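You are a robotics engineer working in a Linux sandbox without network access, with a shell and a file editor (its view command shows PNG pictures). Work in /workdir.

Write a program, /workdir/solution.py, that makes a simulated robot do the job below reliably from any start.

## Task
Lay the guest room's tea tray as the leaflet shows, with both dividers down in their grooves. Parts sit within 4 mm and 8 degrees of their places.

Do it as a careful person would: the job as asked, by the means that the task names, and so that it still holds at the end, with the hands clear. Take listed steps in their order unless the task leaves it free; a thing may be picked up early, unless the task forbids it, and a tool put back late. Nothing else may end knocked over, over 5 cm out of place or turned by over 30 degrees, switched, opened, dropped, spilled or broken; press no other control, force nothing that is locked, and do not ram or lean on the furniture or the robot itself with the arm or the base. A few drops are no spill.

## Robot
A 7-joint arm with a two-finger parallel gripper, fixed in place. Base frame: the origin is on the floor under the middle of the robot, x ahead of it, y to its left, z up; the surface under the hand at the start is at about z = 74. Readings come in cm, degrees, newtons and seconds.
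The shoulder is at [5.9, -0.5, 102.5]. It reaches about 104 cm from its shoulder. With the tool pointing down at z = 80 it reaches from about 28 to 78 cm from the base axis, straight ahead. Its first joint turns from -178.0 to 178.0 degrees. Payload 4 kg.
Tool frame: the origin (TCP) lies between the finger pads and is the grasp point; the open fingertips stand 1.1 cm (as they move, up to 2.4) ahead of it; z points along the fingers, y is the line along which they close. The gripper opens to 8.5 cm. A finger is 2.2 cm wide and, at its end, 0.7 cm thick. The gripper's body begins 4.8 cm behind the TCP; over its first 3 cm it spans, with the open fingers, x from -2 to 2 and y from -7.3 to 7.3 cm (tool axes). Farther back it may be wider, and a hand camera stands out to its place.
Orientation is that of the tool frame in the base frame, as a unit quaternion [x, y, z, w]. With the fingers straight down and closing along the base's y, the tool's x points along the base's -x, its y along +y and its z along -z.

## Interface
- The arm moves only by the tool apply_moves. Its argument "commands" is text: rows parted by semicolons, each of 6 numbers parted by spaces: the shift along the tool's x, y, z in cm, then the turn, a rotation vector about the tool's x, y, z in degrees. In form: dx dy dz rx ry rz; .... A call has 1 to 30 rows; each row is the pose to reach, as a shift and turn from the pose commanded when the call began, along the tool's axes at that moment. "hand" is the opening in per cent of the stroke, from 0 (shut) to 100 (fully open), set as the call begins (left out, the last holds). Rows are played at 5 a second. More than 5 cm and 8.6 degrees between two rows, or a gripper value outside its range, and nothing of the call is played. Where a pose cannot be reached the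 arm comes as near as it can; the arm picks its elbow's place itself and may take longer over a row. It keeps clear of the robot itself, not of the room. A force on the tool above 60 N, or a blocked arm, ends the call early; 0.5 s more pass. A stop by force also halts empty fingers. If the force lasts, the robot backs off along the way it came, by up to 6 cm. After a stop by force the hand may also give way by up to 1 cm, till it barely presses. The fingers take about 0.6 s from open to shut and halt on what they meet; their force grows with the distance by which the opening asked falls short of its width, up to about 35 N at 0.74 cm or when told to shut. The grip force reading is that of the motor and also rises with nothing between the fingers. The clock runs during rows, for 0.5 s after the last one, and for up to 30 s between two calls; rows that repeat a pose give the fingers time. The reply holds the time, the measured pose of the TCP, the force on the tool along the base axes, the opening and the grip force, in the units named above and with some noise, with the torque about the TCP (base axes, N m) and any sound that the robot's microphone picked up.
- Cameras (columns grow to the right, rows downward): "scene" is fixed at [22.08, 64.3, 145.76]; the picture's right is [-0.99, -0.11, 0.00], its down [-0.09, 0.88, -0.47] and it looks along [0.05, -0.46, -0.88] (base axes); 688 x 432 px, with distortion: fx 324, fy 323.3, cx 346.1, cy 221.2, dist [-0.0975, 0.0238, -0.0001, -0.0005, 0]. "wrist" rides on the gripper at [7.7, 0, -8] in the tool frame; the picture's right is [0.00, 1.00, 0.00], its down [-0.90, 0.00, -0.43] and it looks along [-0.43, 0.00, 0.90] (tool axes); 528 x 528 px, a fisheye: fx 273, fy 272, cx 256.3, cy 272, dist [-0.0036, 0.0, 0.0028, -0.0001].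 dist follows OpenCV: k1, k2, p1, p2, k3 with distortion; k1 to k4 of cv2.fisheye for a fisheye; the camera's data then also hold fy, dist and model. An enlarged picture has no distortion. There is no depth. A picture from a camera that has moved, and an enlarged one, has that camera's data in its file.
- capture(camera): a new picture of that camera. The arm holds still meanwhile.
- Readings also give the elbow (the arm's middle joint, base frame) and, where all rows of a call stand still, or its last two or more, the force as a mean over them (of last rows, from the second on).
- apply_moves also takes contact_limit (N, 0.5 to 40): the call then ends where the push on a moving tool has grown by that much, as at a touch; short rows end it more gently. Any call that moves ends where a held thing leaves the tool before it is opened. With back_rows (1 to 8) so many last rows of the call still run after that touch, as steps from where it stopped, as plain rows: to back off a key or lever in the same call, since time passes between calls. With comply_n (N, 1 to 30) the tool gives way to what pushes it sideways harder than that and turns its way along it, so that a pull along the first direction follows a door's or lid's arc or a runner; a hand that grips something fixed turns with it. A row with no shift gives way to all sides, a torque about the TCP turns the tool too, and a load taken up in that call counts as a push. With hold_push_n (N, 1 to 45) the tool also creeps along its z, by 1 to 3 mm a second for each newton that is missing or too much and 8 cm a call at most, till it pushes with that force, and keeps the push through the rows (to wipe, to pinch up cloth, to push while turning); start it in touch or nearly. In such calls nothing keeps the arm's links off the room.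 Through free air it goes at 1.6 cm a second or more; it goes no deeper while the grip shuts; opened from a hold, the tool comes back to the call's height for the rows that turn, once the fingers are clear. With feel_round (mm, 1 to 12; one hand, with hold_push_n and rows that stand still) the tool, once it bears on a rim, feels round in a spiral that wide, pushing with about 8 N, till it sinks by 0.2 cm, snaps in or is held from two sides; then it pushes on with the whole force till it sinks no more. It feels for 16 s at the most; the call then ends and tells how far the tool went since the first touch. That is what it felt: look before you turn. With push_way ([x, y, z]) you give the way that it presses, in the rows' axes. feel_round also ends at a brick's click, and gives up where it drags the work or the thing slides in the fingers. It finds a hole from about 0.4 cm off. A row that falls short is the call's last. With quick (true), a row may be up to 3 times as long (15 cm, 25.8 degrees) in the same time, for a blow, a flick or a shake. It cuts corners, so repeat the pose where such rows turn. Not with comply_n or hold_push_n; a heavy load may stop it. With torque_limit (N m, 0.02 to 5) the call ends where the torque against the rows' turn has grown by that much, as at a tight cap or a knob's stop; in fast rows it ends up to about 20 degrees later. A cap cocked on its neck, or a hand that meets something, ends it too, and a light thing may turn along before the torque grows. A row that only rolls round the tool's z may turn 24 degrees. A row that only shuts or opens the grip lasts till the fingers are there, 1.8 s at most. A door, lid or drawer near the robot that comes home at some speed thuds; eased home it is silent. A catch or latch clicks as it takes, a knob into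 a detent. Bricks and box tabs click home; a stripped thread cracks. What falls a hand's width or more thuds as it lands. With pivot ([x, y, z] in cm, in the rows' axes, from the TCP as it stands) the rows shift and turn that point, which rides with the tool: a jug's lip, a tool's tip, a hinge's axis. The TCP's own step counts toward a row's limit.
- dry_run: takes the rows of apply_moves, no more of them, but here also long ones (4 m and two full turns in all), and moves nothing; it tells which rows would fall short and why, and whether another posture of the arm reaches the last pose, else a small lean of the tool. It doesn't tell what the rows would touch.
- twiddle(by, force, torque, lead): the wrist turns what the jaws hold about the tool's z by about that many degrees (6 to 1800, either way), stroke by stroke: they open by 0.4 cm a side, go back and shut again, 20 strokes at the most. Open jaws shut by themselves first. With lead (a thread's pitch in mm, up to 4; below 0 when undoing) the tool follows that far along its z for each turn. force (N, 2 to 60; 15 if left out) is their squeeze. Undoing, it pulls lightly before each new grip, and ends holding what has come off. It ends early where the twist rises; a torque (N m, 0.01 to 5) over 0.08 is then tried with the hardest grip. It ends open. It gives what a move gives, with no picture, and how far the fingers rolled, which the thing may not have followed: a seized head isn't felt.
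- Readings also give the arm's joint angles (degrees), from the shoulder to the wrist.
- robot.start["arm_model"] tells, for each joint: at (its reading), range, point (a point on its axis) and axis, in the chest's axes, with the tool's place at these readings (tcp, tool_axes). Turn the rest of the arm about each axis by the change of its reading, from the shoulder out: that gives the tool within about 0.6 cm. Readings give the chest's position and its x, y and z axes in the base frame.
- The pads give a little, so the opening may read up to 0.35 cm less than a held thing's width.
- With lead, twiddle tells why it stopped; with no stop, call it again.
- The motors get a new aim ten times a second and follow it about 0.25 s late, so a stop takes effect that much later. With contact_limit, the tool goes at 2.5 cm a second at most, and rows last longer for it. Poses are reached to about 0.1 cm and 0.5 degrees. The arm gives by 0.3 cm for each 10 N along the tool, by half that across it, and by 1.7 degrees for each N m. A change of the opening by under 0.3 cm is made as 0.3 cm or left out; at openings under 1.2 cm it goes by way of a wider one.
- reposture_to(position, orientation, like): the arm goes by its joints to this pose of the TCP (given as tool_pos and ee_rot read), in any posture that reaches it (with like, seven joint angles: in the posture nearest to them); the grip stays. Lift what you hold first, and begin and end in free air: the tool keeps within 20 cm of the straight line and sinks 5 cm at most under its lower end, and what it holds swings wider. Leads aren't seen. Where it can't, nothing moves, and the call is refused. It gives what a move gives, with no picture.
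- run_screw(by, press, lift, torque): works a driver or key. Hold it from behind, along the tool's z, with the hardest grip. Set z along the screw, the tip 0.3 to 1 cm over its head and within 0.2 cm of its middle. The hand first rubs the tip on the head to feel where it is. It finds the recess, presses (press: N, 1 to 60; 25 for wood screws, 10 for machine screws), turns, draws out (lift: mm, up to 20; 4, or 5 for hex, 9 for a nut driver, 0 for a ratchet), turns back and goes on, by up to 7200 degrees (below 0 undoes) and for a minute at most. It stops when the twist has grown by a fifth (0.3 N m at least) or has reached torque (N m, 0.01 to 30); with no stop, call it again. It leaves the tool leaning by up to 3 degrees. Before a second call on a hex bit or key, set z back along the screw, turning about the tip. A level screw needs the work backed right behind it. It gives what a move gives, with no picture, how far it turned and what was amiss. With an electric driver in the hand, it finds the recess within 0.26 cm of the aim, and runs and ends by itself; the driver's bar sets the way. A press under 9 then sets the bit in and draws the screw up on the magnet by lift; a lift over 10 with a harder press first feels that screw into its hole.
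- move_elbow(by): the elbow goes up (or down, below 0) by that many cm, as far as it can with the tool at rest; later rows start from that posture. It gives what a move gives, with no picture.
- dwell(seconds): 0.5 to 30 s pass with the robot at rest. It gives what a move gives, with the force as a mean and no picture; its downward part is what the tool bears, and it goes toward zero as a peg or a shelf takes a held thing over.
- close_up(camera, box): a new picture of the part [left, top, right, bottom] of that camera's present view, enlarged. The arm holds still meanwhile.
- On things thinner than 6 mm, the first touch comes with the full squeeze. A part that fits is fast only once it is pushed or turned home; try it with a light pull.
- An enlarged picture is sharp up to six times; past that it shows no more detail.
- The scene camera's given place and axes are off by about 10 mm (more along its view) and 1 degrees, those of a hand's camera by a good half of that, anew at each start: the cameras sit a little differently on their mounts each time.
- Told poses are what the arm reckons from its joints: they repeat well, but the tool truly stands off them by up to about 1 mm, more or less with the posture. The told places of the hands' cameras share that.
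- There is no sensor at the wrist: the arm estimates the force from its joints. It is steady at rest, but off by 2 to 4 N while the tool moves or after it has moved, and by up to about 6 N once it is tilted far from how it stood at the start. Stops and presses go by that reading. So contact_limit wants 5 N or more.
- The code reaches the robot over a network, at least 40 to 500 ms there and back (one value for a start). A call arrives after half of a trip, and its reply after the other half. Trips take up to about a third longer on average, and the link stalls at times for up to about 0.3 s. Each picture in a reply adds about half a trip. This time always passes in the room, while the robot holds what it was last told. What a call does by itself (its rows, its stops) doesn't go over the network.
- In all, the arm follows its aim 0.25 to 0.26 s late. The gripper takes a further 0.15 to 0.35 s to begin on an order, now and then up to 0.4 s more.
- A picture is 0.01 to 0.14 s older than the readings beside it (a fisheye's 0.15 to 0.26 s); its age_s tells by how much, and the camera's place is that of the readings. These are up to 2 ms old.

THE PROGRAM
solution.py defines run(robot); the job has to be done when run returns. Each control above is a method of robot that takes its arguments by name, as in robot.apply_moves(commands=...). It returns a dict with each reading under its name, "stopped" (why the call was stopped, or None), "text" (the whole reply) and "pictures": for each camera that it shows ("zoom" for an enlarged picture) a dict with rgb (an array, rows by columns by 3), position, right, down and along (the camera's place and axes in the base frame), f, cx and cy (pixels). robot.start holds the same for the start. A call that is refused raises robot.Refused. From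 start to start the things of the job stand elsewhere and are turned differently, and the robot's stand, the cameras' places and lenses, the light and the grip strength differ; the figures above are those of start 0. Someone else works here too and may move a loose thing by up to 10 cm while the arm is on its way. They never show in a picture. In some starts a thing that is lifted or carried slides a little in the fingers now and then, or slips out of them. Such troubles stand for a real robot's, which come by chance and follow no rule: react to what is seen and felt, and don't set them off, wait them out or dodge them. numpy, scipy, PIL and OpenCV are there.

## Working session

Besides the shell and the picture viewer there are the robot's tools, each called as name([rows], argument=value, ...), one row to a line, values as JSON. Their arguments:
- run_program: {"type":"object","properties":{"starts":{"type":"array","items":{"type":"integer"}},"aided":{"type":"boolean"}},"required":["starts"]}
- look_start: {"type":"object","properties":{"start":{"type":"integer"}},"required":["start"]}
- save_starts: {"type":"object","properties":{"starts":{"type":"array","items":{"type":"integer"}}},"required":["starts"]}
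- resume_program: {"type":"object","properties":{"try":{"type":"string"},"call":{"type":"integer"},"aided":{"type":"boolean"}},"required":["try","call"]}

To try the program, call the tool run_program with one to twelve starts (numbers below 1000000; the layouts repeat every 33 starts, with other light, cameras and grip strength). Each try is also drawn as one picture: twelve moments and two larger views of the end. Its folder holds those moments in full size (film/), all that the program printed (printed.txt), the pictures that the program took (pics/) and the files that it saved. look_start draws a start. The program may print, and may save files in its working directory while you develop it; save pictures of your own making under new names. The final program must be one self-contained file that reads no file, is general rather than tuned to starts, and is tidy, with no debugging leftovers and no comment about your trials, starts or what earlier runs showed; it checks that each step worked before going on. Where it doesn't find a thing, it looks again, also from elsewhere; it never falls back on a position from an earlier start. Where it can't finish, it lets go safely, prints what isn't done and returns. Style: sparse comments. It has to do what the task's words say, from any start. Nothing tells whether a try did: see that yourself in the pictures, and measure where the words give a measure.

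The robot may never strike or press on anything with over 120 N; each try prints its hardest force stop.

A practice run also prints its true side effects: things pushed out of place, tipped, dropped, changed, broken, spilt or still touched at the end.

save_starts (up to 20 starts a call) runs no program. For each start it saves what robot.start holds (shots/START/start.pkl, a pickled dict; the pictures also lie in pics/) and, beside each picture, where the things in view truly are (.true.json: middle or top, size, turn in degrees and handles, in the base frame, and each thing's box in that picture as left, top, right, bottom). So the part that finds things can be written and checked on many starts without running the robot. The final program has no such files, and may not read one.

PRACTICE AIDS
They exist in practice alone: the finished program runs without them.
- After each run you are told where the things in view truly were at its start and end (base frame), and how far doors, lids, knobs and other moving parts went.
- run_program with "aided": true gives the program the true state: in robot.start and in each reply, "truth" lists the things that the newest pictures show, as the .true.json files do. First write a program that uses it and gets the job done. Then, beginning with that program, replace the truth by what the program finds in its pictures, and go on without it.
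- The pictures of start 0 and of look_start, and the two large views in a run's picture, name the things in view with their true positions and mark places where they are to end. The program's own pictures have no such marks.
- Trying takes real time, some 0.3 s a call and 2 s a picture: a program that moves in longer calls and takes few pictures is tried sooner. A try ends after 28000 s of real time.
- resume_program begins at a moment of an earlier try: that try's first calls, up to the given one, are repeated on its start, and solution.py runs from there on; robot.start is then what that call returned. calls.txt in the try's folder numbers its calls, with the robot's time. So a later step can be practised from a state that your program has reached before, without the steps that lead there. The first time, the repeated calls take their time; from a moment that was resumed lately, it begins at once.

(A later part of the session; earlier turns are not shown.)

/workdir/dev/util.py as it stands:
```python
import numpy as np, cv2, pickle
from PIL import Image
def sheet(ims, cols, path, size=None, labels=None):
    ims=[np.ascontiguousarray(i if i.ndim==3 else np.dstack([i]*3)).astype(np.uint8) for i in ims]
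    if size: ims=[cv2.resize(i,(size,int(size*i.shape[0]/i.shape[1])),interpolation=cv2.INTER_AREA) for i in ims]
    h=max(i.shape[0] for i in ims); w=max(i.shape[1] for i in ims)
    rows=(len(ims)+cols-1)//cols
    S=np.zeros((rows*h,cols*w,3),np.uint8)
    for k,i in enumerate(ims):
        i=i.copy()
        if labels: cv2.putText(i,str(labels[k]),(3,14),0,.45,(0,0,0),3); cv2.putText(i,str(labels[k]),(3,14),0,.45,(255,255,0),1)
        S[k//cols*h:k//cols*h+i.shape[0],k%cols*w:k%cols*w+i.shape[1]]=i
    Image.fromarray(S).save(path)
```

run_program(starts=[1,2,3,5,6,8,10,12], aided=true)

```text
start 1: the program ran to its end; ended at 68 s after 47 calls; force stops 0; side effects: none; picture: runs/005_start1/film.png
truly, at the start (base frame, cm): divider middle [29.1, 60.7, 78.0], turned -45.0 degrees; small cup middle [21.3, 53.1, 78.1], turned -58.0 degrees; milk pot middle [36.8, 61.9, 76.2], turned -37.0 degrees; biscuit carton middle [24.8, 28.4, 75.8], turned 176.0 degrees; divider middle [31.7, 58.1, 78.0], turned -45.0 degrees; small cup middle [64.1, 25.6, 78.1], turned -75.0 degrees; milk pot middle [45.6, 10.5, 76.2], turned -37.0 degrees; biscuit carton middle [54.9, 5.2, 75.8], turned -170.0 degrees; tea stick carton middle [60.6, 12.1, 79.3], turned 69.0 degrees; coffee stick carton middle [11.2, 46.7, 79.3], turned 84.0 degrees; sugar stick carton middle [66.9, 14.6, 79.3], turned -37.0 degrees; tea tray middle [41.0, 38.2, 77.4], turned -45.0 degrees; blue work board middle [39.2, 36.4, 75.4], turned -45.0 degrees
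truly, at the end (base frame, cm): divider middle [29.1, 60.7, 78.0], turned -45.0 degrees; small cup middle [21.3, 53.1, 78.1], turned -58.0 degrees; milk pot middle [36.8, 61.9, 76.2], turned -37.0 degrees; biscuit carton middle [24.8, 28.4, 75.8], turned 176.0 degrees; divider middle [31.7, 58.1, 78.0], turned -45.0 degrees; small cup middle [64.1, 25.6, 78.1], turned -75.0 degrees; milk pot middle [45.6, 10.5, 76.2], turned -37.0 degrees; biscuit carton middle [54.9, 5.2, 75.8], turned -170.0 degrees; tea stick carton middle [60.6, 12.1, 79.3], turned 69.0 degrees; coffee stick carton middle [11.2, 46.7, 79.3], turned 84.0 degrees; sugar stick carton middle [66.9, 14.6, 79.3], turned -37.0 degrees; blue work board middle [39.2, 36.4, 75.4], turned -45.0 degrees; tea tray middle [41.0, 38.2, 77.4], turned -45.0 degrees

start 2: the program ran to its end; ended at 83 s after 47 calls; force stops 0; side effects: none; picture: runs/005_start2/film.png
truly, at the start (base frame, cm): divider middle [29.1, 53.6, 78.0], turned -45.0 degrees; small cup middle [9.3, 39.6, 78.1], turned 10.0 degrees; milk pot middle [15.6, 60.5, 76.2], turned 70.0 degrees; biscuit carton middle [10.4, 56.7, 75.6], turned -45.0 degrees; divider middle [31.7, 51.1, 78.0], turned -45.0 degrees; small cup middle [65.8, 21.9, 78.1], turned -37.0 degrees; milk pot middle [45.3, 2.8, 76.2], turned -86.0 degrees; biscuit carton middle [53.7, 0.7, 75.8], turned 58.0 degrees; tea stick carton middle [59.2, 9.7, 79.3], turned -13.0 degrees; coffee stick carton middle [24.3, 62.3, 79.3], turned -156.0 degrees; sugar stick carton middle [65.3, 6.7, 79.3], turned -62.0 degrees; tea tray middle [41.0, 31.1, 77.4], turned -45.0 degrees; blue work board middle [39.2, 29.3, 75.4], turned -45.0 degrees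; tea tray leaflet middle [57.3, 54.9, 87.3], turned -46.0 degrees
truly, at the end (base frame, cm): divider middle [29.1, 53.6, 78.0], turned -45.0 degrees; small cup middle [9.3, 39.6, 78.1], turned 10.0 degrees; milk pot middle [15.6, 60.5, 76.2], turned 70.0 degrees; biscuit carton middle [10.4, 56.7, 75.6], turned -45.0 degrees; divider middle [31.7, 51.1, 78.0], turned -45.0 degrees; small cup middle [65.8, 21.9, 78.1], turned -37.0 degrees; milk pot middle [45.3, 2.8, 76.2], turned -86.0 degrees; biscuit carton middle [53.7, 0.7, 75.8], turned 58.0 degrees; tea stick carton middle [59.2, 9.7, 79.3], turned -13.0 degrees; coffee stick carton middle [24.3, 62.3, 79.3], turned -156.0 degrees; sugar stick carton middle [65.3, 6.7, 79.3], turned -62.0 degrees; blue work board middle [39.2, 29.3, 75.4], turned -45.0 degrees; tea tray middle [41.0, 31.1, 77.4], turned -45.0 degrees

start 3: the program ran to its end; ended at 62 s after 47 calls; force stops 0; side effects: none; picture: runs/005_start3/film.png
truly, at the start (base frame, cm): divider middle [29.1, 60.7, 78.0], turned -45.0 degrees; small cup middle [14.0, 43.0, 78.1], turned -45.0 degrees; milk pot middle [17.8, 68.4, 76.2], turned -31.0 degrees; biscuit carton middle [23.5, 47.9, 75.8], turned 17.0 degrees; divider middle [31.7, 58.1, 78.0], turned -45.0 degrees; small cup middle [68.6, 18.8, 78.1], turned 113.0 degrees; milk pot middle [46.3, 13.8, 76.2], turned -45.0 degrees; biscuit carton middle [50.1, 8.2, 75.8], turned 7.0 degrees; tea stick carton middle [62.6, 12.1, 79.3], turned 84.0 degrees; coffee stick carton middle [16.4, 61.0, 79.3], turned 67.0 degrees; sugar stick carton middle [55.9, 17.3, 79.3], turned -119.0 degrees
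truly, at the end (base frame, cm): divider middle [29.1, 60.7, 78.0], turned -45.0 degrees; small cup middle [14.0, 43.0, 78.1], turned -45.0 degrees; milk pot middle [17.8, 68.4, 76.2], turned -31.0 degrees; biscuit carton middle [23.5, 47.9, 75.8], turned 17.0 degrees; divider middle [31.7, 58.1, 78.0], turned -45.0 degrees; small cup middle [68.6, 18.8, 78.1], turned 113.0 degrees; milk pot middle [46.3, 13.8, 76.2], turned -45.0 degrees; biscuit carton middle [50.1, 8.2, 75.8], turned 7.0 degrees; tea stick carton middle [62.6, 12.1, 79.3], turned 84.0 degrees; coffee stick carton middle [16.4, 61.0, 79.3], turned 67.0 degrees; sugar stick carton middle [55.9, 17.3, 79.3], turned -119.0 degrees; blue work board middle [39.2, 36.4, 75.4], turned -45.0 degrees; tea tray middle [41.0, 38.2, 77.4], turned -45.0 degrees

start 5: the program ran to its end; ended at 64 s after 47 calls; force stops 0; side effects: none; picture: runs/005_start5/film.png
truly, at the start (base frame, cm): divider middle [39.7, 50.1, 78.0], turned -45.0 degrees; small cup middle [30.8, 21.8, 78.1], turned -12.0 degrees; milk pot middle [27.4, 55.9, 76.2], turned 135.0 degrees; biscuit carton middle [18.1, 39.0, 75.8], turned -70.0 degrees; divider middle [42.3, 47.5, 78.0], turned -45.0 degrees; small cup middle [75.5, 14.2, 78.1], turned -11.0 degrees; milk pot middle [56.9, 3.2, 76.2], turned -45.0 degrees; biscuit carton middle [68.7, -2.5, 75.8], turned -24.0 degrees; tea stick carton middle [72.8, 4.2, 79.3], turned -49.0 degrees; coffee stick carton middle [28.1, 67.0, 75.7], turned 115.0 degrees; sugar stick carton middle [64.1, 7.1, 79.3], turned 47.0 degrees; tea tray middle [51.6, 27.6, 77.4], turned -45.0 degrees; blue work board middle [49.9, 25.8, 75.4], turned -45.0 degrees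; tea tray leaflet middle [70.2, 53.7, 87.3], turned -31.0 degrees
truly, at the end (base frame, cm): divider middle [39.7, 50.1, 78.0], turned -45.0 degrees; small cup middle [30.8, 21.8, 78.1], turned -12.0 degrees; milk pot middle [27.4, 55.9, 76.2], turned 135.0 degrees; biscuit carton middle [18.1, 39.0, 75.8], turned -70.0 degrees; divider middle [42.3, 47.5, 78.0], turned -45.0 degrees; small cup middle [75.5, 14.2, 78.1], turned -11.0 degrees; milk pot middle [56.9, 3.2, 76.2], turned -45.0 degrees; biscuit carton middle [68.7, -2.5, 75.8], turned -24.0 degrees; tea stick carton middle [72.8, 4.2, 79.3], turned -49.0 degrees; coffee stick carton middle [28.1, 67.0, 75.7], turned 115.0 degrees; sugar stick carton middle [64.1, 7.1, 79.3], turned 47.0 degrees; blue work board middle [49.9, 25.8, 75.4], turned -45.0 degrees; tea tray middle [51.6, 27.6, 77.4], turned -45.0 degrees

start 6: the program ran to its end; ended at 78 s after 47 calls; force stops 0; side effects: none; picture: runs/005_start6/film.png
truly, at the start (base frame, cm): divider middle [36.2, 53.6, 78.0], turned -45.0 degrees; small cup middle [15.9, 41.4, 78.1], turned -25.0 degrees; milk pot middle [28.5, 29.8, 76.2], turned 169.0 degrees; biscuit carton middle [39.5, 61.7, 75.6], turned -155.0 degrees; divider middle [38.7, 51.1, 78.0], turned -45.0 degrees; small cup middle [74.7, 15.8, 78.1], turned 155.0 degrees; milk pot middle [53.4, 6.7, 76.2], turned -45.0 degrees; biscuit carton middle [57.8, 1.6, 75.8], turned 1.0 degrees; tea stick carton middle [65.3, 6.7, 79.3], turned 117.0 degrees; coffee stick carton middle [19.7, 56.2, 79.3], turned -130.0 degrees; sugar stick carton middle [58.6, 11.2, 79.3], turned -62.0 degrees; blue work board middle [46.3, 29.3, 75.4], turned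 -45.0 degrees; tea tray middle [48.1, 31.1, 77.4], turned -45.0 degrees
truly, at the end (base frame, cm): divider middle [36.2, 53.6, 78.0], turned -45.0 degrees; small cup middle [15.9, 41.4, 78.1], turned -25.0 degrees; milk pot middle [28.5, 29.8, 76.2], turned 169.0 degrees; biscuit carton middle [39.5, 61.7, 75.6], turned -155.0 degrees; divider middle [38.7, 51.1, 78.0], turned -45.0 degrees; small cup middle [74.7, 15.8, 78.1], turned 155.0 degrees; milk pot middle [53.4, 6.7, 76.2], turned -45.0 degrees; biscuit carton middle [57.8, 1.6, 75.8], turned 1.0 degrees; tea stick carton middle [65.3, 6.7, 79.3], turned 117.0 degrees; coffee stick carton middle [19.7, 56.2, 79.3], turned -130.0 degrees; sugar stick carton middle [58.6, 11.2, 79.3], turned -62.0 degrees; blue work board middle [46.3, 29.3, 75.4], turned -45.0 degrees; tea tray middle [48.1, 31.1, 77.4], turned -45.0 degrees

start 8: the program ran to its end; ended at 63 s after 47 calls; force stops 0; side effects: none; picture: runs/005_start8/film.png
truly, at the start (base frame, cm): divider middle [43.3, 53.6, 78.0], turned -45.0 degrees; small cup middle [37.0, 22.3, 78.1], turned -82.0 degrees; milk pot middle [35.2, 59.7, 76.2], turned 164.0 degrees; biscuit carton middle [21.1, 42.4, 75.8], turned 80.0 degrees; divider middle [45.8, 51.1, 78.0], turned -45.0 degrees; small cup middle [84.4, 13.1, 78.1], turned 120.0 degrees; milk pot middle [61.8, 3.8, 76.2], turned 73.0 degrees; biscuit carton middle [71.8, 0.3, 75.8], turned -124.0 degrees; tea stick carton middle [72.6, 15.5, 79.3], turned 59.0 degrees; coffee stick carton middle [28.8, 33.3, 79.3], turned 30.0 degrees; sugar stick carton middle [65.1, 10.8, 79.3], turned -113.0 degrees
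truly, at the end (base frame, cm): divider middle [43.3, 53.6, 78.0], turned -45.0 degrees; small cup middle [37.0, 22.3, 78.1], turned -82.0 degrees; milk pot middle [35.2, 59.7, 76.2], turned 164.0 degrees; biscuit carton middle [21.1, 42.4, 75.8], turned 80.0 degrees; divider middle [45.8, 51.1, 78.0], turned -45.0 degrees; small cup middle [84.4, 13.1, 78.1], turned 120.0 degrees; milk pot middle [61.8, 3.8, 76.2], turned 73.0 degrees; biscuit carton middle [71.8, 0.3, 75.8], turned -124.0 degrees; tea stick carton middle [72.6, 15.5, 79.3], turned 59.0 degrees; coffee stick carton middle [28.8, 33.3, 79.3], turned 30.0 degrees; sugar stick carton middle [65.1, 10.8, 79.3], turned -113.0 degrees; blue work board middle [53.4, 29.3, 75.4], turned -45.0 degrees; tea tray middle [55.2, 31.1, 77.4], turned -45.0 degrees

start 10: the program ran to its end; ended at 61 s after 47 calls; force stops 0; side effects: none; picture: runs/005_start10/film.png
truly, at the start (base frame, cm): divider middle [46.8, 57.1, 78.0], turned -45.0 degrees; small cup middle [32.6, 41.4, 78.1], turned -13.0 degrees; milk pot middle [41.9, 28.7, 76.2], turned -128.0 degrees; biscuit carton middle [25.0, 55.9, 75.8], turned -127.0 degrees; divider middle [49.4, 54.6, 78.0], turned -45.0 degrees; small cup middle [88.3, 17.0, 78.1], turned -108.0 degrees; milk pot middle [66.6, 10.6, 76.2], turned 22.0 degrees; biscuit carton middle [74.9, 4.3, 75.8], turned -7.0 degrees; tea stick carton middle [78.3, 12.4, 79.3], turned -72.0 degrees; coffee stick carton middle [42.1, 48.4, 79.3], turned 149.0 degrees; sugar stick carton middle [71.1, 16.6, 79.3], turned -39.0 degrees; blue work board middle [56.9, 32.9, 75.4], turned -45.0 degrees; tea tray middle [58.7, 34.6, 77.4], turned -45.0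 degrees
truly, at the end (base frame, cm): divider middle [46.8, 57.1, 78.0], turned -45.0 degrees; small cup middle [32.6, 41.4, 78.1], turned -13.0 degrees; milk pot middle [41.9, 28.7, 76.2], turned -128.0 degrees; biscuit carton middle [25.0, 55.9, 75.8], turned -127.0 degrees; divider middle [49.4, 54.6, 78.0], turned -45.0 degrees; small cup middle [88.3, 17.0, 78.1], turned -108.0 degrees; tea stick carton middle [78.3, 12.4, 79.3], turned -72.0 degrees; coffee stick carton middle [42.1, 48.4, 79.3], turned 149.0 degrees; sugar stick carton middle [71.1, 16.6, 79.3], turned -39.0 degrees; blue work board middle [56.9, 32.9, 75.4], turned -45.0 degrees; tea tray middle [58.7, 34.6, 77.4], turned -45.0 degrees

start 12: the program ran to its end; ended at 65 s after 47 calls; force stops 0; side effects: none; picture: runs/005_start12/film.png
truly, at the start (base frame, cm): divider middle [36.2, 67.7, 78.0], turned -45.0 degrees; small cup middle [35.6, 33.0, 78.1], turned -34.0 degrees; milk pot middle [23.3, 60.3, 76.2], turned 63.0 degrees; biscuit carton middle [8.1, 61.8, 75.6], turned 18.0 degrees; divider middle [38.8, 65.2, 78.0], turned -45.0 degrees; small cup middle [71.1, 32.6, 78.1], turned -75.0 degrees; milk pot middle [58.6, 20.3, 76.2], turned -131.0 degrees; biscuit carton middle [59.8, 9.6, 75.8], turned 162.0 degrees; tea stick carton middle [54.4, 15.3, 79.3], turned 121.0 degrees; coffee stick carton middle [18.6, 48.6, 79.3], turned 104.0 degrees; sugar stick carton middle [64.8, 25.0, 79.3], turned -53.0 degrees; tea tray middle [48.1, 45.3, 77.4], turned -45.0 degrees; blue work board middle [46.3, 43.5, 75.4], turned -45.0 degrees
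truly, at the end (base frame, cm): divider middle [36.2, 67.7, 78.0], turned -45.0 degrees; small cup middle [35.6, 33.0, 78.1], turned -34.0 degrees; milk pot middle [23.3, 60.3, 76.2], turned 63.0 degrees; biscuit carton middle [8.1, 61.8, 75.6], turned 18.0 degrees; divider middle [38.8, 65.2, 78.0], turned -45.0 degrees; small cup middle [71.1, 32.6, 78.1], turned -75.0 degrees; milk pot middle [58.6, 20.3, 76.2], turned -131.0 degrees; biscuit carton middle [59.8, 9.6, 75.8], turned 162.0 degrees; tea stick carton middle [54.4, 15.3, 79.3], turned 121.0 degrees; coffee stick carton middle [18.6, 48.6, 79.3], turned 104.0 degrees; sugar stick carton middle [64.8, 25.0, 79.3], turned -53.0 degrees; blue work board middle [46.3, 43.5, 75.4], turned -45.0 degrees
```

```bash
cd /workdir; ls -d runs/*; for d in runs/005_*; do stat -c '%y %n' $d/log.pkl; done; df -h . | tail -1; python3 -c "
import sys; sys.path.insert(0,'dev')
from util import *
import glob
ims=[];lab=[]
for s in (1,3,6,10):
    L=pickle.load(open(f'runs/005_start{s}/log.pkl','rb'))
    sv=[l for l in L[:-1] if l['tag']=='survey']
    ims+=[l['pic']['rgb'] for l in (sv[0],sv[2],sv[3],sv[5])]; lab+=[s]*4
    if s in (6,10):
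      for l in L[3:-1:2]: print(s,l['arm']['joint angles'],l['arm']['elbow'],l['arm']['tool_pos'])
sheet(ims,4,'/tmp/a.png',450,lab)
"
```

```text
runs/001_start0
runs/003_start5
runs/004_start4
runs/005_start1
runs/005_start10
runs/005_start12
runs/005_start2
runs/005_start3
runs/005_start5
runs/005_start6
runs/005_start8
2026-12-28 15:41:48.606375098 +0000 runs/005_start1/log.pkl
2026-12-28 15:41:32.618374604 +0000 runs/005_start10/log.pkl
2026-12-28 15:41:07.202373818 +0000 runs/005_start12/log.pkl
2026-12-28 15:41:58.602375407 +0000 runs/005_start2/log.pkl
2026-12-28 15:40:55.622373460 +0000 runs/005_start3/log.pkl
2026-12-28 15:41:36.662374729 +0000 runs/005_start5/log.pkl
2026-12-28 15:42:07.830375693 +0000 runs/005_start6/log.pkl
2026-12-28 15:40:55.606373459 +0000 runs/005_start8/log.pkl
/dev/vda        252G  1.8G   80G   3% /
6 [34.9, 36.7, 4.6, 63.1, -3.1, 80.6, 140.7] [26.89, 14.01, 136.18] [53.05, 30.43, 99.94]
6 [78.0, 4.9, 45.4, 122.5, -8.3, 34.3, 9.0] [7.5, 3.8, 144.41] [37.71, 23.52, 96.84]
6 [70.0, 51.0, 64.9, 75.5, -45.2, 80.8, -105.9] [18.09, 30.8, 128.5] [48.74, 35.04, 92.05]
6 [71.2, 33.8, 60.0, 75.1, -29.0, 86.7, -68.2] [14.5, 22.29, 137.1] [44.77, 30.69, 104.13]
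6 [74.7, 33.6, 9.1, 61.3, -4.9, 85.1, 95.5] [12.72, 22.38, 137.5] [24.57, 51.63, 104.05]
6 [17.8, 39.3, 30.7, 54.4, -19.8, 85.5, 103.2] [31.81, 7.61, 134.81] [65.8, 4.79, 104.02]
6 [24.2, 48.2, 40.3, 61.6, -28.9, 79.8, 61.3] [35.21, 12.31, 130.21] [65.29, 6.72, 93.19]
6 [33.5, 40.2, 39.8, 77.4, -25.7, 71.9, 61.8] [29.29, 14.61, 134.4] [58.65, 11.16, 93.23]
6 [78.2, 20.7, 32.8, 114.1, -14.2, 48.8, 59.3] [9.69, 14.69, 141.71] [28.43, 29.64, 90.11]
6 [66.0, 47.8, 12.4, 56.9, -9.0, 76.2, 107.7] [19.19, 28.3, 130.6] [36.22, 53.6, 92.03]
6 [85.2, 42.0, 17.7, 66.7, -12.1, 72.8, 75.6] [8.89, 28.18, 133.6] [19.62, 56.36, 93.32]
10 [30.4, 46.3, 1.1, 44.6, -1.1, 84.2, 139.0] [32.51, 15.0, 131.5] [61.74, 32.53, 100.19]
10 [57.8, 19.1, 32.6, 105.1, -18.6, 39.8, 17.5] [14.1, 11.6, 142.09] [47.93, 27.48, 96.84]
10 [51.0, 61.2, 55.3, 41.1, -46.1, 92.4, -120.0] [30.0, 28.29, 122.3] [59.52, 38.51, 91.98]
10 [52.0, 46.9, 50.1, 46.1, -34.1, 97.4, -75.3] [25.7, 23.99, 130.88] [55.46, 34.16, 103.91]
10 [65.7, 37.7, 8.5, 54.2, -5.4, 83.6, 95.3] [17.09, 23.3, 135.7] [34.1, 52.82, 103.95]
10 [15.6, 40.4, 22.1, 53.9, -17.0, 73.3, 101.0] [32.6, 6.79, 134.4] [71.89, 7.53, 103.14]
10 [18.7, 55.5, 28.2, 42.4, -24.5, 75.9, 64.8] [39.21, 10.6, 125.98] [75.9, 12.01, 93.06]
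10 [15.4, 55.3, 10.8, 49.0, -11.9, 51.8, 131.9] [39.6, 8.71, 126.32] [82.45, 15.77, 90.69]
10 [53.6, 29.9, 22.4, 96.8, -12.8, 56.1, 67.7] [19.01, 16.7, 138.79] [42.0, 28.63, 90.17]
10 [57.5, 45.2, 9.9, 59.4, -7.5, 75.7, 94.3] [22.6, 24.89, 132.02] [42.17, 48.42, 93.35]
10 [55.6, 31.5, -2.4, 87.4, 1.5, 61.5, 129.3] [18.9, 17.79, 138.4] [32.64, 41.39, 92.26]
```

View /tmp/a.png

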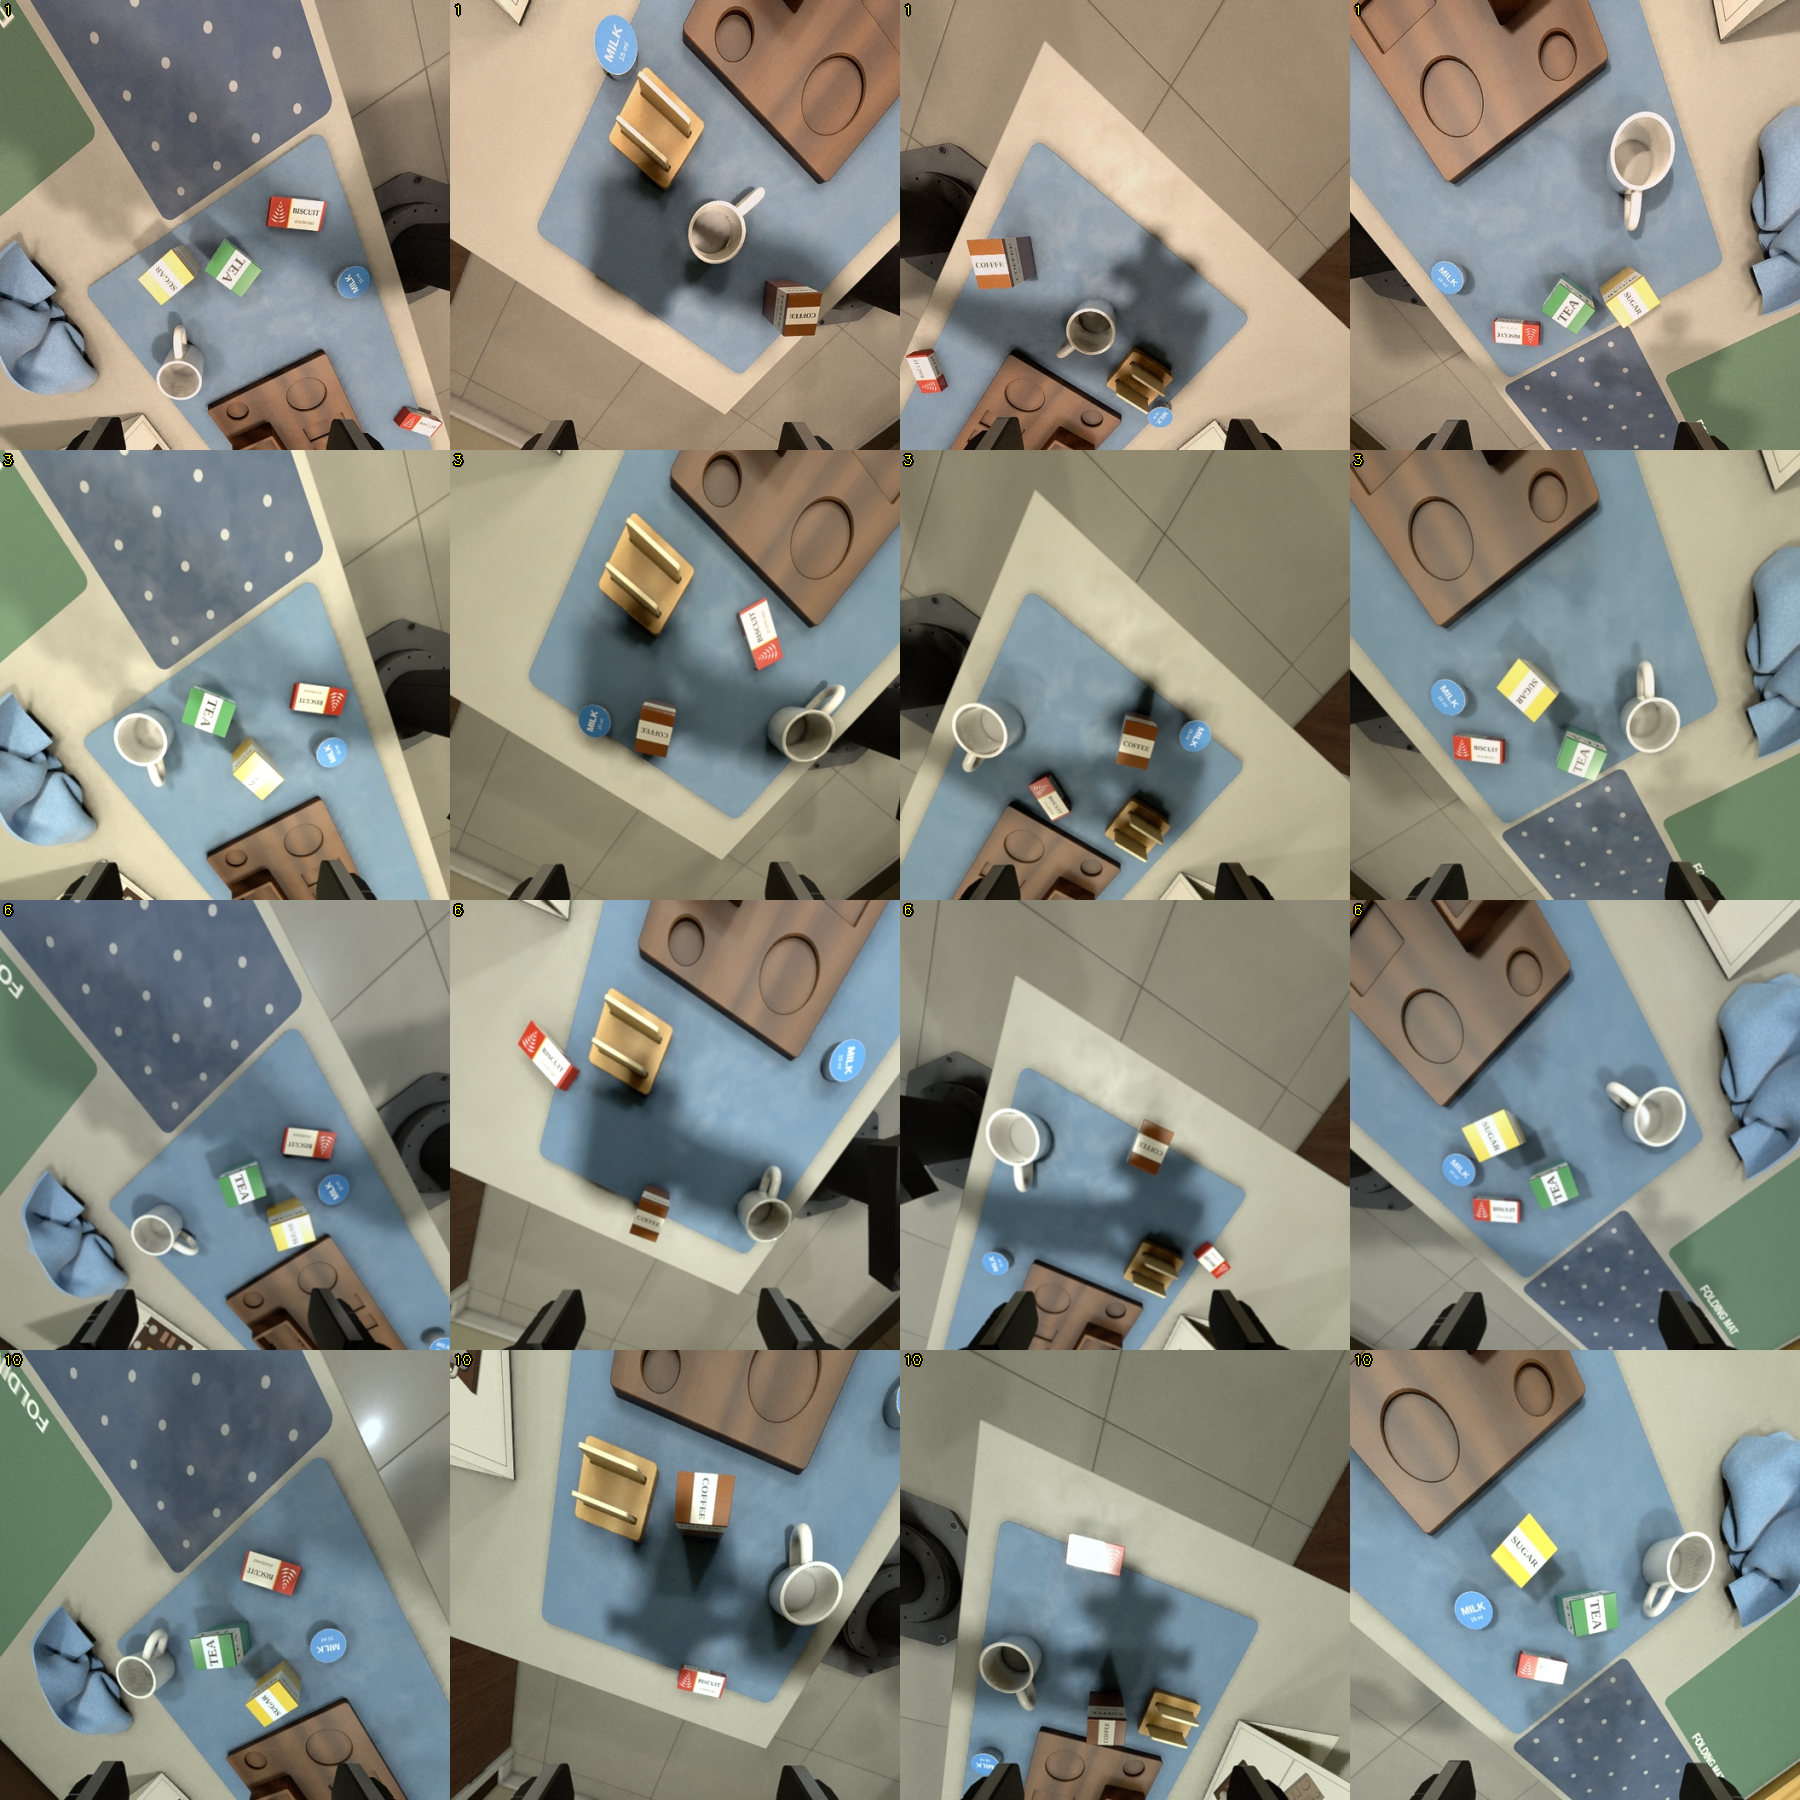

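```bash
cd /workdir; cat > dev/p1_geometry.py <<'E'
"""Lays the guest room's tea tray as its leaflet shows. Lengths are in cm, angles in degrees."""
import itertools

import cv2
import numpy as np
from scipy.spatial.transform import Rotation

UP = np.array([0., 0., 1.])
DOWN = np.diag([1., -1., -1.])


# ---------------------------------------------------------------- geometry

def rot(axis, angle):
    return Rotation.from_euler(axis, angle, degrees=True).as_matrix()


def turn(vector):
    return Rotation.from_rotvec(vector, degrees=True).as_matrix()


def turn_of(R):
    return Rotation.from_matrix(R).as_rotvec(degrees=True)


def pose(p=(0, 0, 0), R=np.eye(3)):
    T = np.eye(4)
    T[:3, :3], T[:3, 3] = R, p
    return T


def inv(T):
    return pose(-T[:3, :3].T @ T[:3, 3], T[:3, :3].T)


def apply(T, points):
    return np.asarray(points, float) @ T[:3, :3].T + T[:3, 3]


def nudged(T, step):
    """T shifted and turned about its own origin, along the outer axes."""
    return pose(T[:3, 3] + step[:3], turn(step[3:]) @ T[:3, :3])


def raised(T, height):
    return pose(height * UP) @ T


def norm(v):
    return np.linalg.norm(v, axis=-1)


def unit(v):
    return v / (norm(v)[..., None] + 1e-9)


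def wrap(angle):
    return (angle + 180) % 360 - 180


def angle_between(a, b):
    return np.degrees(np.arccos(np.clip(unit(a) @ unit(b), -1, 1)))


def spread(low, high, step):
    return np.linspace(low, high, int(np.ceil((high - low) / step - 1e-6)) + 1)


def grid(*axes):
    return np.stack(np.meshgrid(*axes, indexing='ij'), -1).reshape(-1, len(axes))


class Solid:
    """A box with rounded upright edges; a full rounding makes it a cylinder."""

    def __init__(self, centre, size, rounding=0., R=np.eye(3)):
        self.pose, self.half, self.rounding = pose(centre, R), np.array(size) / 2, rounding

    def at(self, T):
        T = T @ self.pose
        return Solid(T[:3, 3], 2 * self.half, self.rounding, T[:3, :3])

    def distance(self, points):
        q = np.abs((points - self.pose[:3, 3]) @ self.pose[:3, :3]) - self.half
        x, y, z = q[..., 0] + self.rounding, q[..., 1] + self.rounding, q[..., 2]
        side = np.hypot(np.maximum(x, 0), np.maximum(y, 0)) + np.minimum(np.maximum(x, y), 0) - self.rounding
        return np.hypot(np.maximum(side, 0), np.maximum(z, 0)) + np.minimum(np.maximum(side, z), 0)

    def surface(self, step):
        points = grid(*[spread(-h, h, step) for h in self.half])
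        points = points[(np.abs(points) > self.half - 1e-6).any(1)]
        if self.rounding:
            core = np.clip(points[:, :2], self.rounding - self.half[:2], self.half[:2] - self.rounding)
            out = points[:, :2] - core
            points[:, :2] = core + unit(out) * np.minimum(norm(out), self.rounding)[:, None]
        return apply(self.pose, points)

    def hides(self, points, eye, grow=0.):
        """Whether the solid lies between the points and the eye."""
        start = apply(inv(self.pose), points)
        ray = apply(inv(self.pose), eye) - start + 1e-9
        a, b = (-self.half - grow - start) / ray, (self.half + grow - start) / ray
        near, far = np.minimum(a, b).max(1).clip(0), np.maximum(a, b).min(1).clip(None, 1)
        hit = near < far
        if self.rounding and hit.any():
            flat = ray[hit, :2]
            t = np.clip(-(start[hit, :2] * flat).sum(1) / (flat ** 2).sum(1), near[hit], far[hit])
            hit[hit] = self.distance(apply(self.pose, start[hit] + t[:, None] * ray[hit])) < grow
        return hit
E
cat > dev/p2_shapes.py <<'E'


# ---------------------------------------------------------------- what the things look like
# An edge sample is a row of five vectors: its point, its direction, the normals of the two faces
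# that meet there, and the way from its brighter to its darker side (zero where that is open).

NONE = np.zeros(3)
WHITE, GREEN, BROWN, YELLOW, RED, LID, WOOD, TRAY, BOARD, TABLE = range(10)


def edge_rows(*columns):
    return np.stack(np.broadcast_arrays(*[np.asarray(c, float) for c in columns]), -2)


def line(a, b, face, other, darker=NONE, step=.3, trim=.2):
    a, b = np.array(a, float), np.array(b, float)
    along = unit(b - a)
    return edge_rows(a + spread(trim, norm(b - a) - trim, step)[:, None] * along, along, face, other, darker)


def circle(radius, step=.3):
    angles = spread(0, 2 * np.pi, step / radius)[:-1]
    return np.stack([np.cos(angles), np.sin(angles), 0 * angles], 1)


def ring(centre, radius, face, wall=0, darker=0, step=.3):
    out = circle(radius, step)
    return edge_rows(centre + radius * out, np.cross(UP, out), face, wall * out if wall else face, darker * out)


def frame(centre, size, darker, step=.4, trim=.4):
    """The border of a level rectangle."""
    rows = []
    for axis, sign in itertools.product((0, 1), (-1, 1)):
        out, along = sign * np.eye(3)[axis], np.eye(3)[1 - axis] * size[1 - axis] / 2
        middle = centre + out * size[axis] / 2
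        rows.append(line(middle - along, middle + along, UP, UP, darker * out, step, trim))
    return np.vstack(rows)


def box_edges(size, trim=.2):
    half, axes, rows = np.array(size) / 2, np.eye(3), []
    for i, a, b in itertools.product(range(3), (-1, 1), (-1, 1)):
        if size[i] > 1:
            face, other = a * axes[i - 1], b * axes[i - 2]
            middle = (face + other) * half
            rows.append(line(middle - axes[i] * half, middle + axes[i] * half, face, other, trim=trim))
    return np.vstack(rows)


def box_skin(size, step=.55):
    half, points, normals = np.array(size) / 2, [], []
    for i, sign in itertools.product(range(3), (-1, 1)):
        face = grid(*[[sign * h] if k == i else spread(min(.3 - h, 0), max(h - .3, 0), step)
                      for k, h in enumerate(half)])
        points.append(face)
        normals.append(np.tile(sign * np.eye(3)[i], (len(face), 1)))
    return np.vstack(points), np.vstack(normals)


def band_edges(size, axis, limits, faces):
    """Both borders of a white band that crosses an axis of a box, on the given faces."""
    half, rows, across = np.array(size) / 2, [], np.eye(3)[axis]
    for face in np.array(faces, float):
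        along = np.cross(face, across) * half
        for limit, sign in zip(limits, (-1, 1)):
            middle = face * half + limit * across
            rows.append(line(middle - along, middle + along, face, face, sign * across))
    return np.vstack(rows)


class Shape:
    """A thing's edges, colours and solids about its middle. Cones are rows of (r, z, r, z)."""
    cones = ()

    def outline(self, eye):
        sight = unit(eye - self.edges[:, 0])
        facing = np.maximum((self.edges[:, 2] * sight).sum(1), (self.edges[:, 3] * sight).sum(1))
        rows = [self.edges[facing > .18]]
        for r0, z0, r1, z1 in self.cones:
            seen_at = r0 + (r1 - r0) * (eye[2] - z0) / (z1 - z0)
            if abs(seen_at) < .7 * norm(eye[:2]):
                for sign in (-1, 1):
                    out = rot('z', sign * np.degrees(np.arccos(seen_at / norm(eye[:2])))) @ unit(eye * [1, 1, 0])
                    rows.append(line(r0 * out + z0 * UP, r1 * out + z1 * UP, NONE, NONE))
        return np.vstack(rows)


class Carton(Shape):
    size = (3.4, 4.6, 8.8)

    def __init__(self, name, colour):
        self.name, self.colour = name, colour
        sides = [(1, 0, 0), (-1, 0, 0), (0, 1, 0), (0, -1, 0)]
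        self.edges = np.vstack([box_edges(self.size), band_edges(self.size, 2, (0, 3.6), sides),
                                band_edges(self.size, 1, (-.92, .92), [UP])])
        self.skin, self.normals = box_skin(self.size)
        y, z = self.skin[:, 1], self.skin[:, 2]
        self.paint = np.where(((z > 0) & (z < 3.6)) | ((z > 4.3) & (np.abs(y) < .92)), WHITE, colour)
        self.solids = [Solid(NONE, self.size)]


class Biscuit(Shape):
    name, size, colour = 'biscuit carton', (6.2, 3., 1.8), RED

    def __init__(self):
        faces = [UP, -UP, (0, 1, 0), (0, -1, 0)]
        self.edges = np.vstack([box_edges(self.size), band_edges(self.size, 0, (-.8, 2.7), faces)])
        self.skin, self.normals = box_skin(self.size)
        self.paint = np.where((self.skin[:, 0] > -.8) & (self.skin[:, 0] < 2.7), WHITE, RED)
        self.solids = [Solid(NONE, self.size)]


class Divider(Shape):
    name, size, colour = 'divider', (.4, 5.6, 5.), WOOD

    def __init__(self):
        self.edges = box_edges(self.size, trim=.45)
        self.skin, self.normals = box_skin(self.size)
        self.paint = np.full(len(self.skin), WOOD)
        self.solids = [Solid(NONE, self.size)]


class Pot(Shape):
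    name, size, colour = 'milk pot', (3.8, 3.8, 2.5), LID
    cones = [(1.45, -1.25, 1.7, 1.1)]

    def __init__(self):
        self.edges = np.vstack([ring(1.25 * UP, 1.9, UP, 1, step=.2), ring(-1.25 * UP, 1.45, -UP, 1)])
        self.solids = [Solid(1.2 * UP, (3.8, 3.8, .1), 1.9), Solid(NONE, (2.9, 2.9, 2.5), 1.45)]


class Cup(Shape):
    name, size, colour = 'cup', (5.7, 5.7, 6.4), WHITE
    cones = [(2.85, -3., 2.85, 3.2)]

    def __init__(self):
        self.edges = np.vstack([ring(3.2 * UP, 2.85, UP, 0, 1), ring(3.2 * UP, 2.55, UP, 0, -1),
                                ring(-3.2 * UP, 2.85, -UP, 1)])
        self.solids = [Solid(NONE, self.size, 2.85)]


class Tray(Shape):
    """Its origin is the middle of its underside; y points to the box."""
    name, colour = 'tray', TRAY

    def __init__(self):
        rows = [frame((0, 0, 1.5), (29.85, 19.83), 1, .6, 1.),
                frame((0, 5.8, 4.95), (16.43, 6.85), 1), frame((0, 5.8, 4.95), (15.53, 6.11), -1)]
        for side in (-1, 1):
            rows += [ring((9.8 * side, -4.8, 1.5), 3.1, UP, 0, -1, .4),
                     ring((12.4 * side, 5.8, 1.5), 1.82, UP, 0, -1, .4),
                     frame((2.4 * side, -5, 1.5), (3.6, 6.8), -1)]
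        self.edges = np.vstack(rows)
        self.solids = [Solid((0, 0, .75), (30, 20, 1.5))]
        for side in (-1, 1):
            self.solids += [Solid((0, 5.8 + 3.2 * side, 2.5), (16.5, .6, 5)), Solid((7.95 * side, 5.8, 2.5), (.6, 7, 5))]
E
cat > dev/p3_vision.py <<'E'


# ---------------------------------------------------------------- pictures

def camera_pose(picture):
    axes = np.stack([picture['right'], picture['down'], picture['along']], 1)
    return pose(picture['position'], Rotation.from_matrix(axes).as_matrix())


class View:
    """An enlarged, and so undistorted, picture of the hand's camera."""

    def __init__(self, picture, hand=()):
        self.image = picture['rgb'].astype(np.float32)
        self.told = self.pose = camera_pose(picture)
        self.f, self.centre = picture['f'], np.array([picture['cx'], picture['cy']])
        self.hand = list(hand)
        self.blurs = {}

    @property
    def eye(self):
        return self.pose[:3, 3]

    def project(self, points):
        seen = apply(inv(self.pose), points)
        return seen[..., :2] / np.maximum(seen[..., 2:], .1) * self.f + self.centre

    def scale(self, points):
        """Pixels per cm."""
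        return self.f / np.maximum((points - self.eye) @ self.pose[:3, 2], .1)

    def shows(self, points, solids=()):
        pixels = self.project(points)
        ok = (pixels > 4).all(1) & (pixels < np.array(self.image.shape[1::-1]) - 5).all(1)
        for solid, grow in [(s, .15) for s in self.hand] + [(s, -.08) for s in solids]:
            if ok.any():
                ok[ok] = ~solid.hides(points[ok], self.eye, grow)
        return ok

    def blurred(self, sigma):
        level = max(0, round(2 * np.log2(sigma / .7)))
        if level not in self.blurs:
            self.blurs[level] = cv2.GaussianBlur(self.image, (0, 0), .7 * 2 ** (level / 2))
        return self.blurs[level]


def sample(image, pixels):
    pixels = pixels.astype(np.float32)
    return cv2.remap(image, pixels[..., 0], pixels[..., 1], cv2.INTER_LINEAR)


def visible_edges(view, shape, T, solids):
    """The shape's edge points that the view shows, their normals in the picture, and which are polar."""
    edges = shape.outline(apply(inv(T), view.eye))
    edges = edges[view.shows(apply(T, edges[:, 0]), [s.at(T) for s in shape.solids] + list(solids))]
    pixels = view.project(apply(T, edges[:, 0]))
    along = view.project(apply(T, edges[:, 0] + .01 * edges[:, 1])) - pixels
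    normals = unit(along)[:, ::-1] * [1, -1]
    darker = view.project(apply(T, edges[:, 0] + .01 * edges[:, 4])) - pixels
    normals[(darker * normals).sum(1) < 0] *= -1
    long_enough = norm(along) > .003 * view.scale(apply(T, edges[:, 0]))
    return edges[long_enough, 0], normals[long_enough], edges[long_enough, 4].any(1)


def find_edges(view, points, normals, polar, reach):
    """Searches across each edge point for a step in the picture. Gives its pixel and its contrast."""
    pixels = view.project(points)
    step = np.maximum(reach * view.scale(points) / 10, .35)
    ticks, each = np.arange(-12, 13), np.arange(len(points))
    profile = sample(view.blurred(np.median(step)),
                     pixels[:, None] + normals[:, None] * (ticks * step[:, None])[..., None])
    drop = profile[:, :-2] - profile[:, 2:]
    strength = np.where(polar[:, None], drop.sum(2) / 3 ** .5, norm(drop))
    peaks = (strength[:, 1:-1] >= strength[:, :-2]) & (strength[:, 1:-1] > strength[:, 2:])
    best = (peaks * np.sqrt(strength[:, 1:-1].clip(0)) * np.exp(-(ticks[2:-2] / 11) ** 2)).argmax(1)
    a, b, c = (strength[each, best + k] for k in range(3))
    offset = (ticks[2:-2][best] + np.clip(.5 * (a - c) / np.minimum(a - 2 * b + c, -1e-6), -1, 1)) * step
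    contrast = peaks[each, best] * b / np.minimum(step, 1.5) / (profile[each, best + 2].mean(1) + 40)
    return pixels + normals * offset[:, None], contrast


def match_edges(views, shape, T, solids, reach):
    matches = []
    for view in views:
        points, normals, polar = visible_edges(view, shape, T, solids)
        if len(points) > 3:
            found, contrast = find_edges(view, apply(T, points), normals, polar, reach)
            matches.append((view, points, normals, found, np.clip(contrast / .06 - .3, 0, 1)))
    return matches


def misfit(matches, T):
    return np.concatenate([((view.project(apply(T, points)) - found) * normals).sum(1) / view.scale(apply(T, points))
                           for view, points, normals, found, _ in matches])


def robust_step(residual, x, weights, sigma, spreads):
    """One outlier-proof Gauss-Newton step; x is drawn to zero with the given spreads."""
    r = residual(x)
    J = np.stack([(residual(x + 1e-4 * e) - r) / 1e-4 for e in np.eye(len(x))], 1)
    prior, dx = 1 / np.square(spreads), np.zeros(len(x))
    for widen in (2.5, 1.8, 1.3, 1, 1):
        w = weights / (1 + ((r + J @ dx) / (sigma * widen)) ** 2) ** 2 / (2 * sigma) ** 2
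        dx = -np.linalg.solve(J.T @ (w[:, None] * J) + np.diag(prior), J.T @ (w * r) + prior * x)
    return x + dx


def fit_pose(views, shape, start, solids=(), reaches=(.5, .4, .3, .2, .15), spreads=(1, 1, 1, 10, 10, 10),
             axes=np.eye(3)):
    """Draws the shape's edges onto those in the views. The spreads tell how far it may shift and turn."""
    def moved(x):
        return nudged(start, np.r_[axes @ x[:3], axes @ x[3:]])

    x = np.zeros(6)
    for reach in reaches:
        matches = match_edges(views, shape, moved(x), solids, reach)
        if matches:
            weights = np.concatenate([m[4] for m in matches])
            x = robust_step(lambda y: misfit(matches, moved(y)), x, weights, reach / 4, spreads)
    return moved(x)


def calibrate(views, tray_shape, tray):
    """Finds how the camera really sits on the hand, with the tray as the target. Gives both poses."""
    def place(x):
        mount = nudged(pose(), x[:6])
        for view in views:
            view.pose = view.told @ mount
        return mount, nudged(tray, x[6:])

    x = np.zeros(12)
    for reach in (1.6, 1.6, 1.2, 1.2, .8, .8, .5, .5, .3, .3, .2, .2):
        matches = match_edges(views, tray_shape, place(x)[1], (), reach)
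        weights = np.concatenate([m[4] for m in matches]) / 10
        x = robust_step(lambda y: misfit(matches, place(y)[1]), x, weights, reach / 4,
                        [1, 1, 1, 1, 1, 1, 5, 5, .03, .02, .02, 10])
    return place(x)
E
cat > dev/lib.py <<'E'
import os
_d=os.path.dirname(os.path.abspath(__file__))
for _f in sorted(f for f in os.listdir(_d) if f[0]=='p' and f[1].isdigit()):
    exec(compile(open(os.path.join(_d,_f)).read(),_f,'exec'))
from util import *
def overlay(v,items,solids=()):
    im=v.image.astype(np.uint8).copy()
    for sh,T in items:
        P,n,pol=visible_edges(v,sh,T,solids)
        for q in v.project(apply(T,P)): cv2.circle(im,tuple(int(a) for a in np.round(q*4)),4,(255,0,255),-1,cv2.LINE_AA,2)
    return im
E
cat > dev/cal_all.py <<'E'
from lib import *
import time
out={}
for s in (1,2,3,5,6,8,10,12):
    L=pickle.load(open(f'../runs/005_start{s}/log.pkl','rb')); th=L[-1]; L=L[:-1]
    tr=[t for t in th if t['name']=='tea tray'][0]
    T0=pose([*tr['centre'][:2],74.9],rot('z',tr['yaw']))
    V=[View(l['pic']) for l in L if l['tag']=='tray']
    t=time.time(); mount,T=calibrate(V,Tray(),nudged(T0,np.array([.5,.5,0,0,0,1.])))
    m=match_edges(V,Tray(),T,(),.2); r=misfit(m,T)
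    print(s,'mount',mount[:3,3].round(2),turn_of(mount[:3,:3]).round(2),'tray',(T[:3,3]-T0[:3,3]).round(2),turn_of(T[:3,:3]).round(2),'med %.3f'%np.median(abs(r)),'t %.1f'%(time.time()-t))
    for v in V:
        T1=fit_pose([v],Tray(),T,reaches=(.3,.2,.2),spreads=(1,1,1,.01,.01,1)); print('      ',(T1[:3,3]-T[:3,3]).round(2),turn_of(T1[:3,:3]@T[:3,:3].T)[2].round(2),end='')
    print()
    out[s]=(mount,T)
pickle.dump(out,open('/tmp/cal.pkl','wb'))
E
cd dev; python3 cal_all.py
```

```text
1 mount [ 0.01 -0.07  0.03] [ 0.15  0.12 -0.8 ] tray [-0.   -0.05 -0.01] [ -0.     0.   -44.85] med 0.023 t 0.2
       [-0.01 -0.01  0.01] -0.06       [-0.    0.03  0.01] 0.06       [ 0.   -0.03 -0.02] 0.0       [ 0.01 -0.01 -0.04] -0.01       [0.03 0.03 0.01] 0.03
2 mount [0.26 0.17 0.01] [-0.19 -0.03  0.11] tray [ 0.07 -0.01 -0.01] [ -0.    -0.   -45.21] med 0.016 t 0.3
       [-0.01 -0.   -0.01] -0.02       [-0.    0.01  0.01] 0.0       [ 0.   -0.02  0.  ] 0.02       [ 0.01  0.01 -0.  ] -0.01       [-0.    0.01 -0.  ] 0.02
3 mount [ 0.25  0.08 -0.26] [-0.11  0.92 -0.1 ] tray [ 0.02  0.   -0.01] [  0.     0.   -44.42] med 0.024 t 0.2
       [-0.01  0.01  0.02] -0.04       [0.01 0.01 0.  ] 0.06       [-0.04 -0.02 -0.02] 0.0       [ 0.02 -0.01 -0.07] -0.1       [0.02 0.01 0.01] 0.09
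5 mount [-0.43  0.14  0.06] [ 0.14 -0.11  0.17] tray [ 0.04  0.04 -0.01] [  0.     0.   -45.34] med 0.031 t 0.2
       [ 0.01  0.03 -0.  ] -0.05       [ 0.01 -0.01 -0.02] 0.04       [-0.03 -0.01  0.  ] 0.03       [0.02 0.01 0.  ] 0.01       [ 0.02 -0.06 -0.02] 0.04
6 mount [ 0.14  0.83 -2.26] [-0.32  0.34  0.48] tray [-0.03  0.01 -0.01] [ -0.    -0.   -44.95] med 0.020 t 0.2
       [0.   0.   0.01] -0.03       [ 0.   -0.   -0.02] 0.02       [-0.02 -0.    0.02] 0.0       [ 0.01 -0.   -0.01] -0.0       [-0.   -0.01 -0.01] 0.03
8 mount [ 0.14 -0.28 -0.17] [-0.12 -0.04 -0.44] tray [-0.06  0.03 -0.01] [ -0.    -0.   -44.96] med 0.022 t 0.2
       [-0.01 -0.01  0.02] -0.07       [-0.  0.  0.] 0.01       [ 0.   -0.   -0.05] 0.02       [ 0.06 -0.04 -0.03] -0.13       [-0.    0.03  0.03] 0.09
10 mount [-0.01  0.05  0.22] [-0.48 -0.41 -0.03] tray [-0.01  0.08  0.  ] [ -0.     0.   -45.57] med 0.023 t 0.2
       [0.01 0.01 0.09] -0.09       [-0.01 -0.02 -0.01] -0.05       [ 0.01  0.01 -0.04] 0.01       [0.01 0.01 0.05] 0.02       [-0.02 -0.01 -0.03] 0.07
12 mount [ 0.16 -0.48 -0.14] [-0.46  0.29  0.77] tray [-0.01 -0.02 -0.  ] [ -0.    -0.   -44.63] med 0.021 t 0.2
       [ 0.01 -0.   -0.07] -0.09       [-0.    0.01  0.  ] 0.06       [ 0.   -0.01 -0.01] 0.03       [-0.    0.01  0.04] -0.07       [-0.01 -0.01  0.02] 0.06
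```

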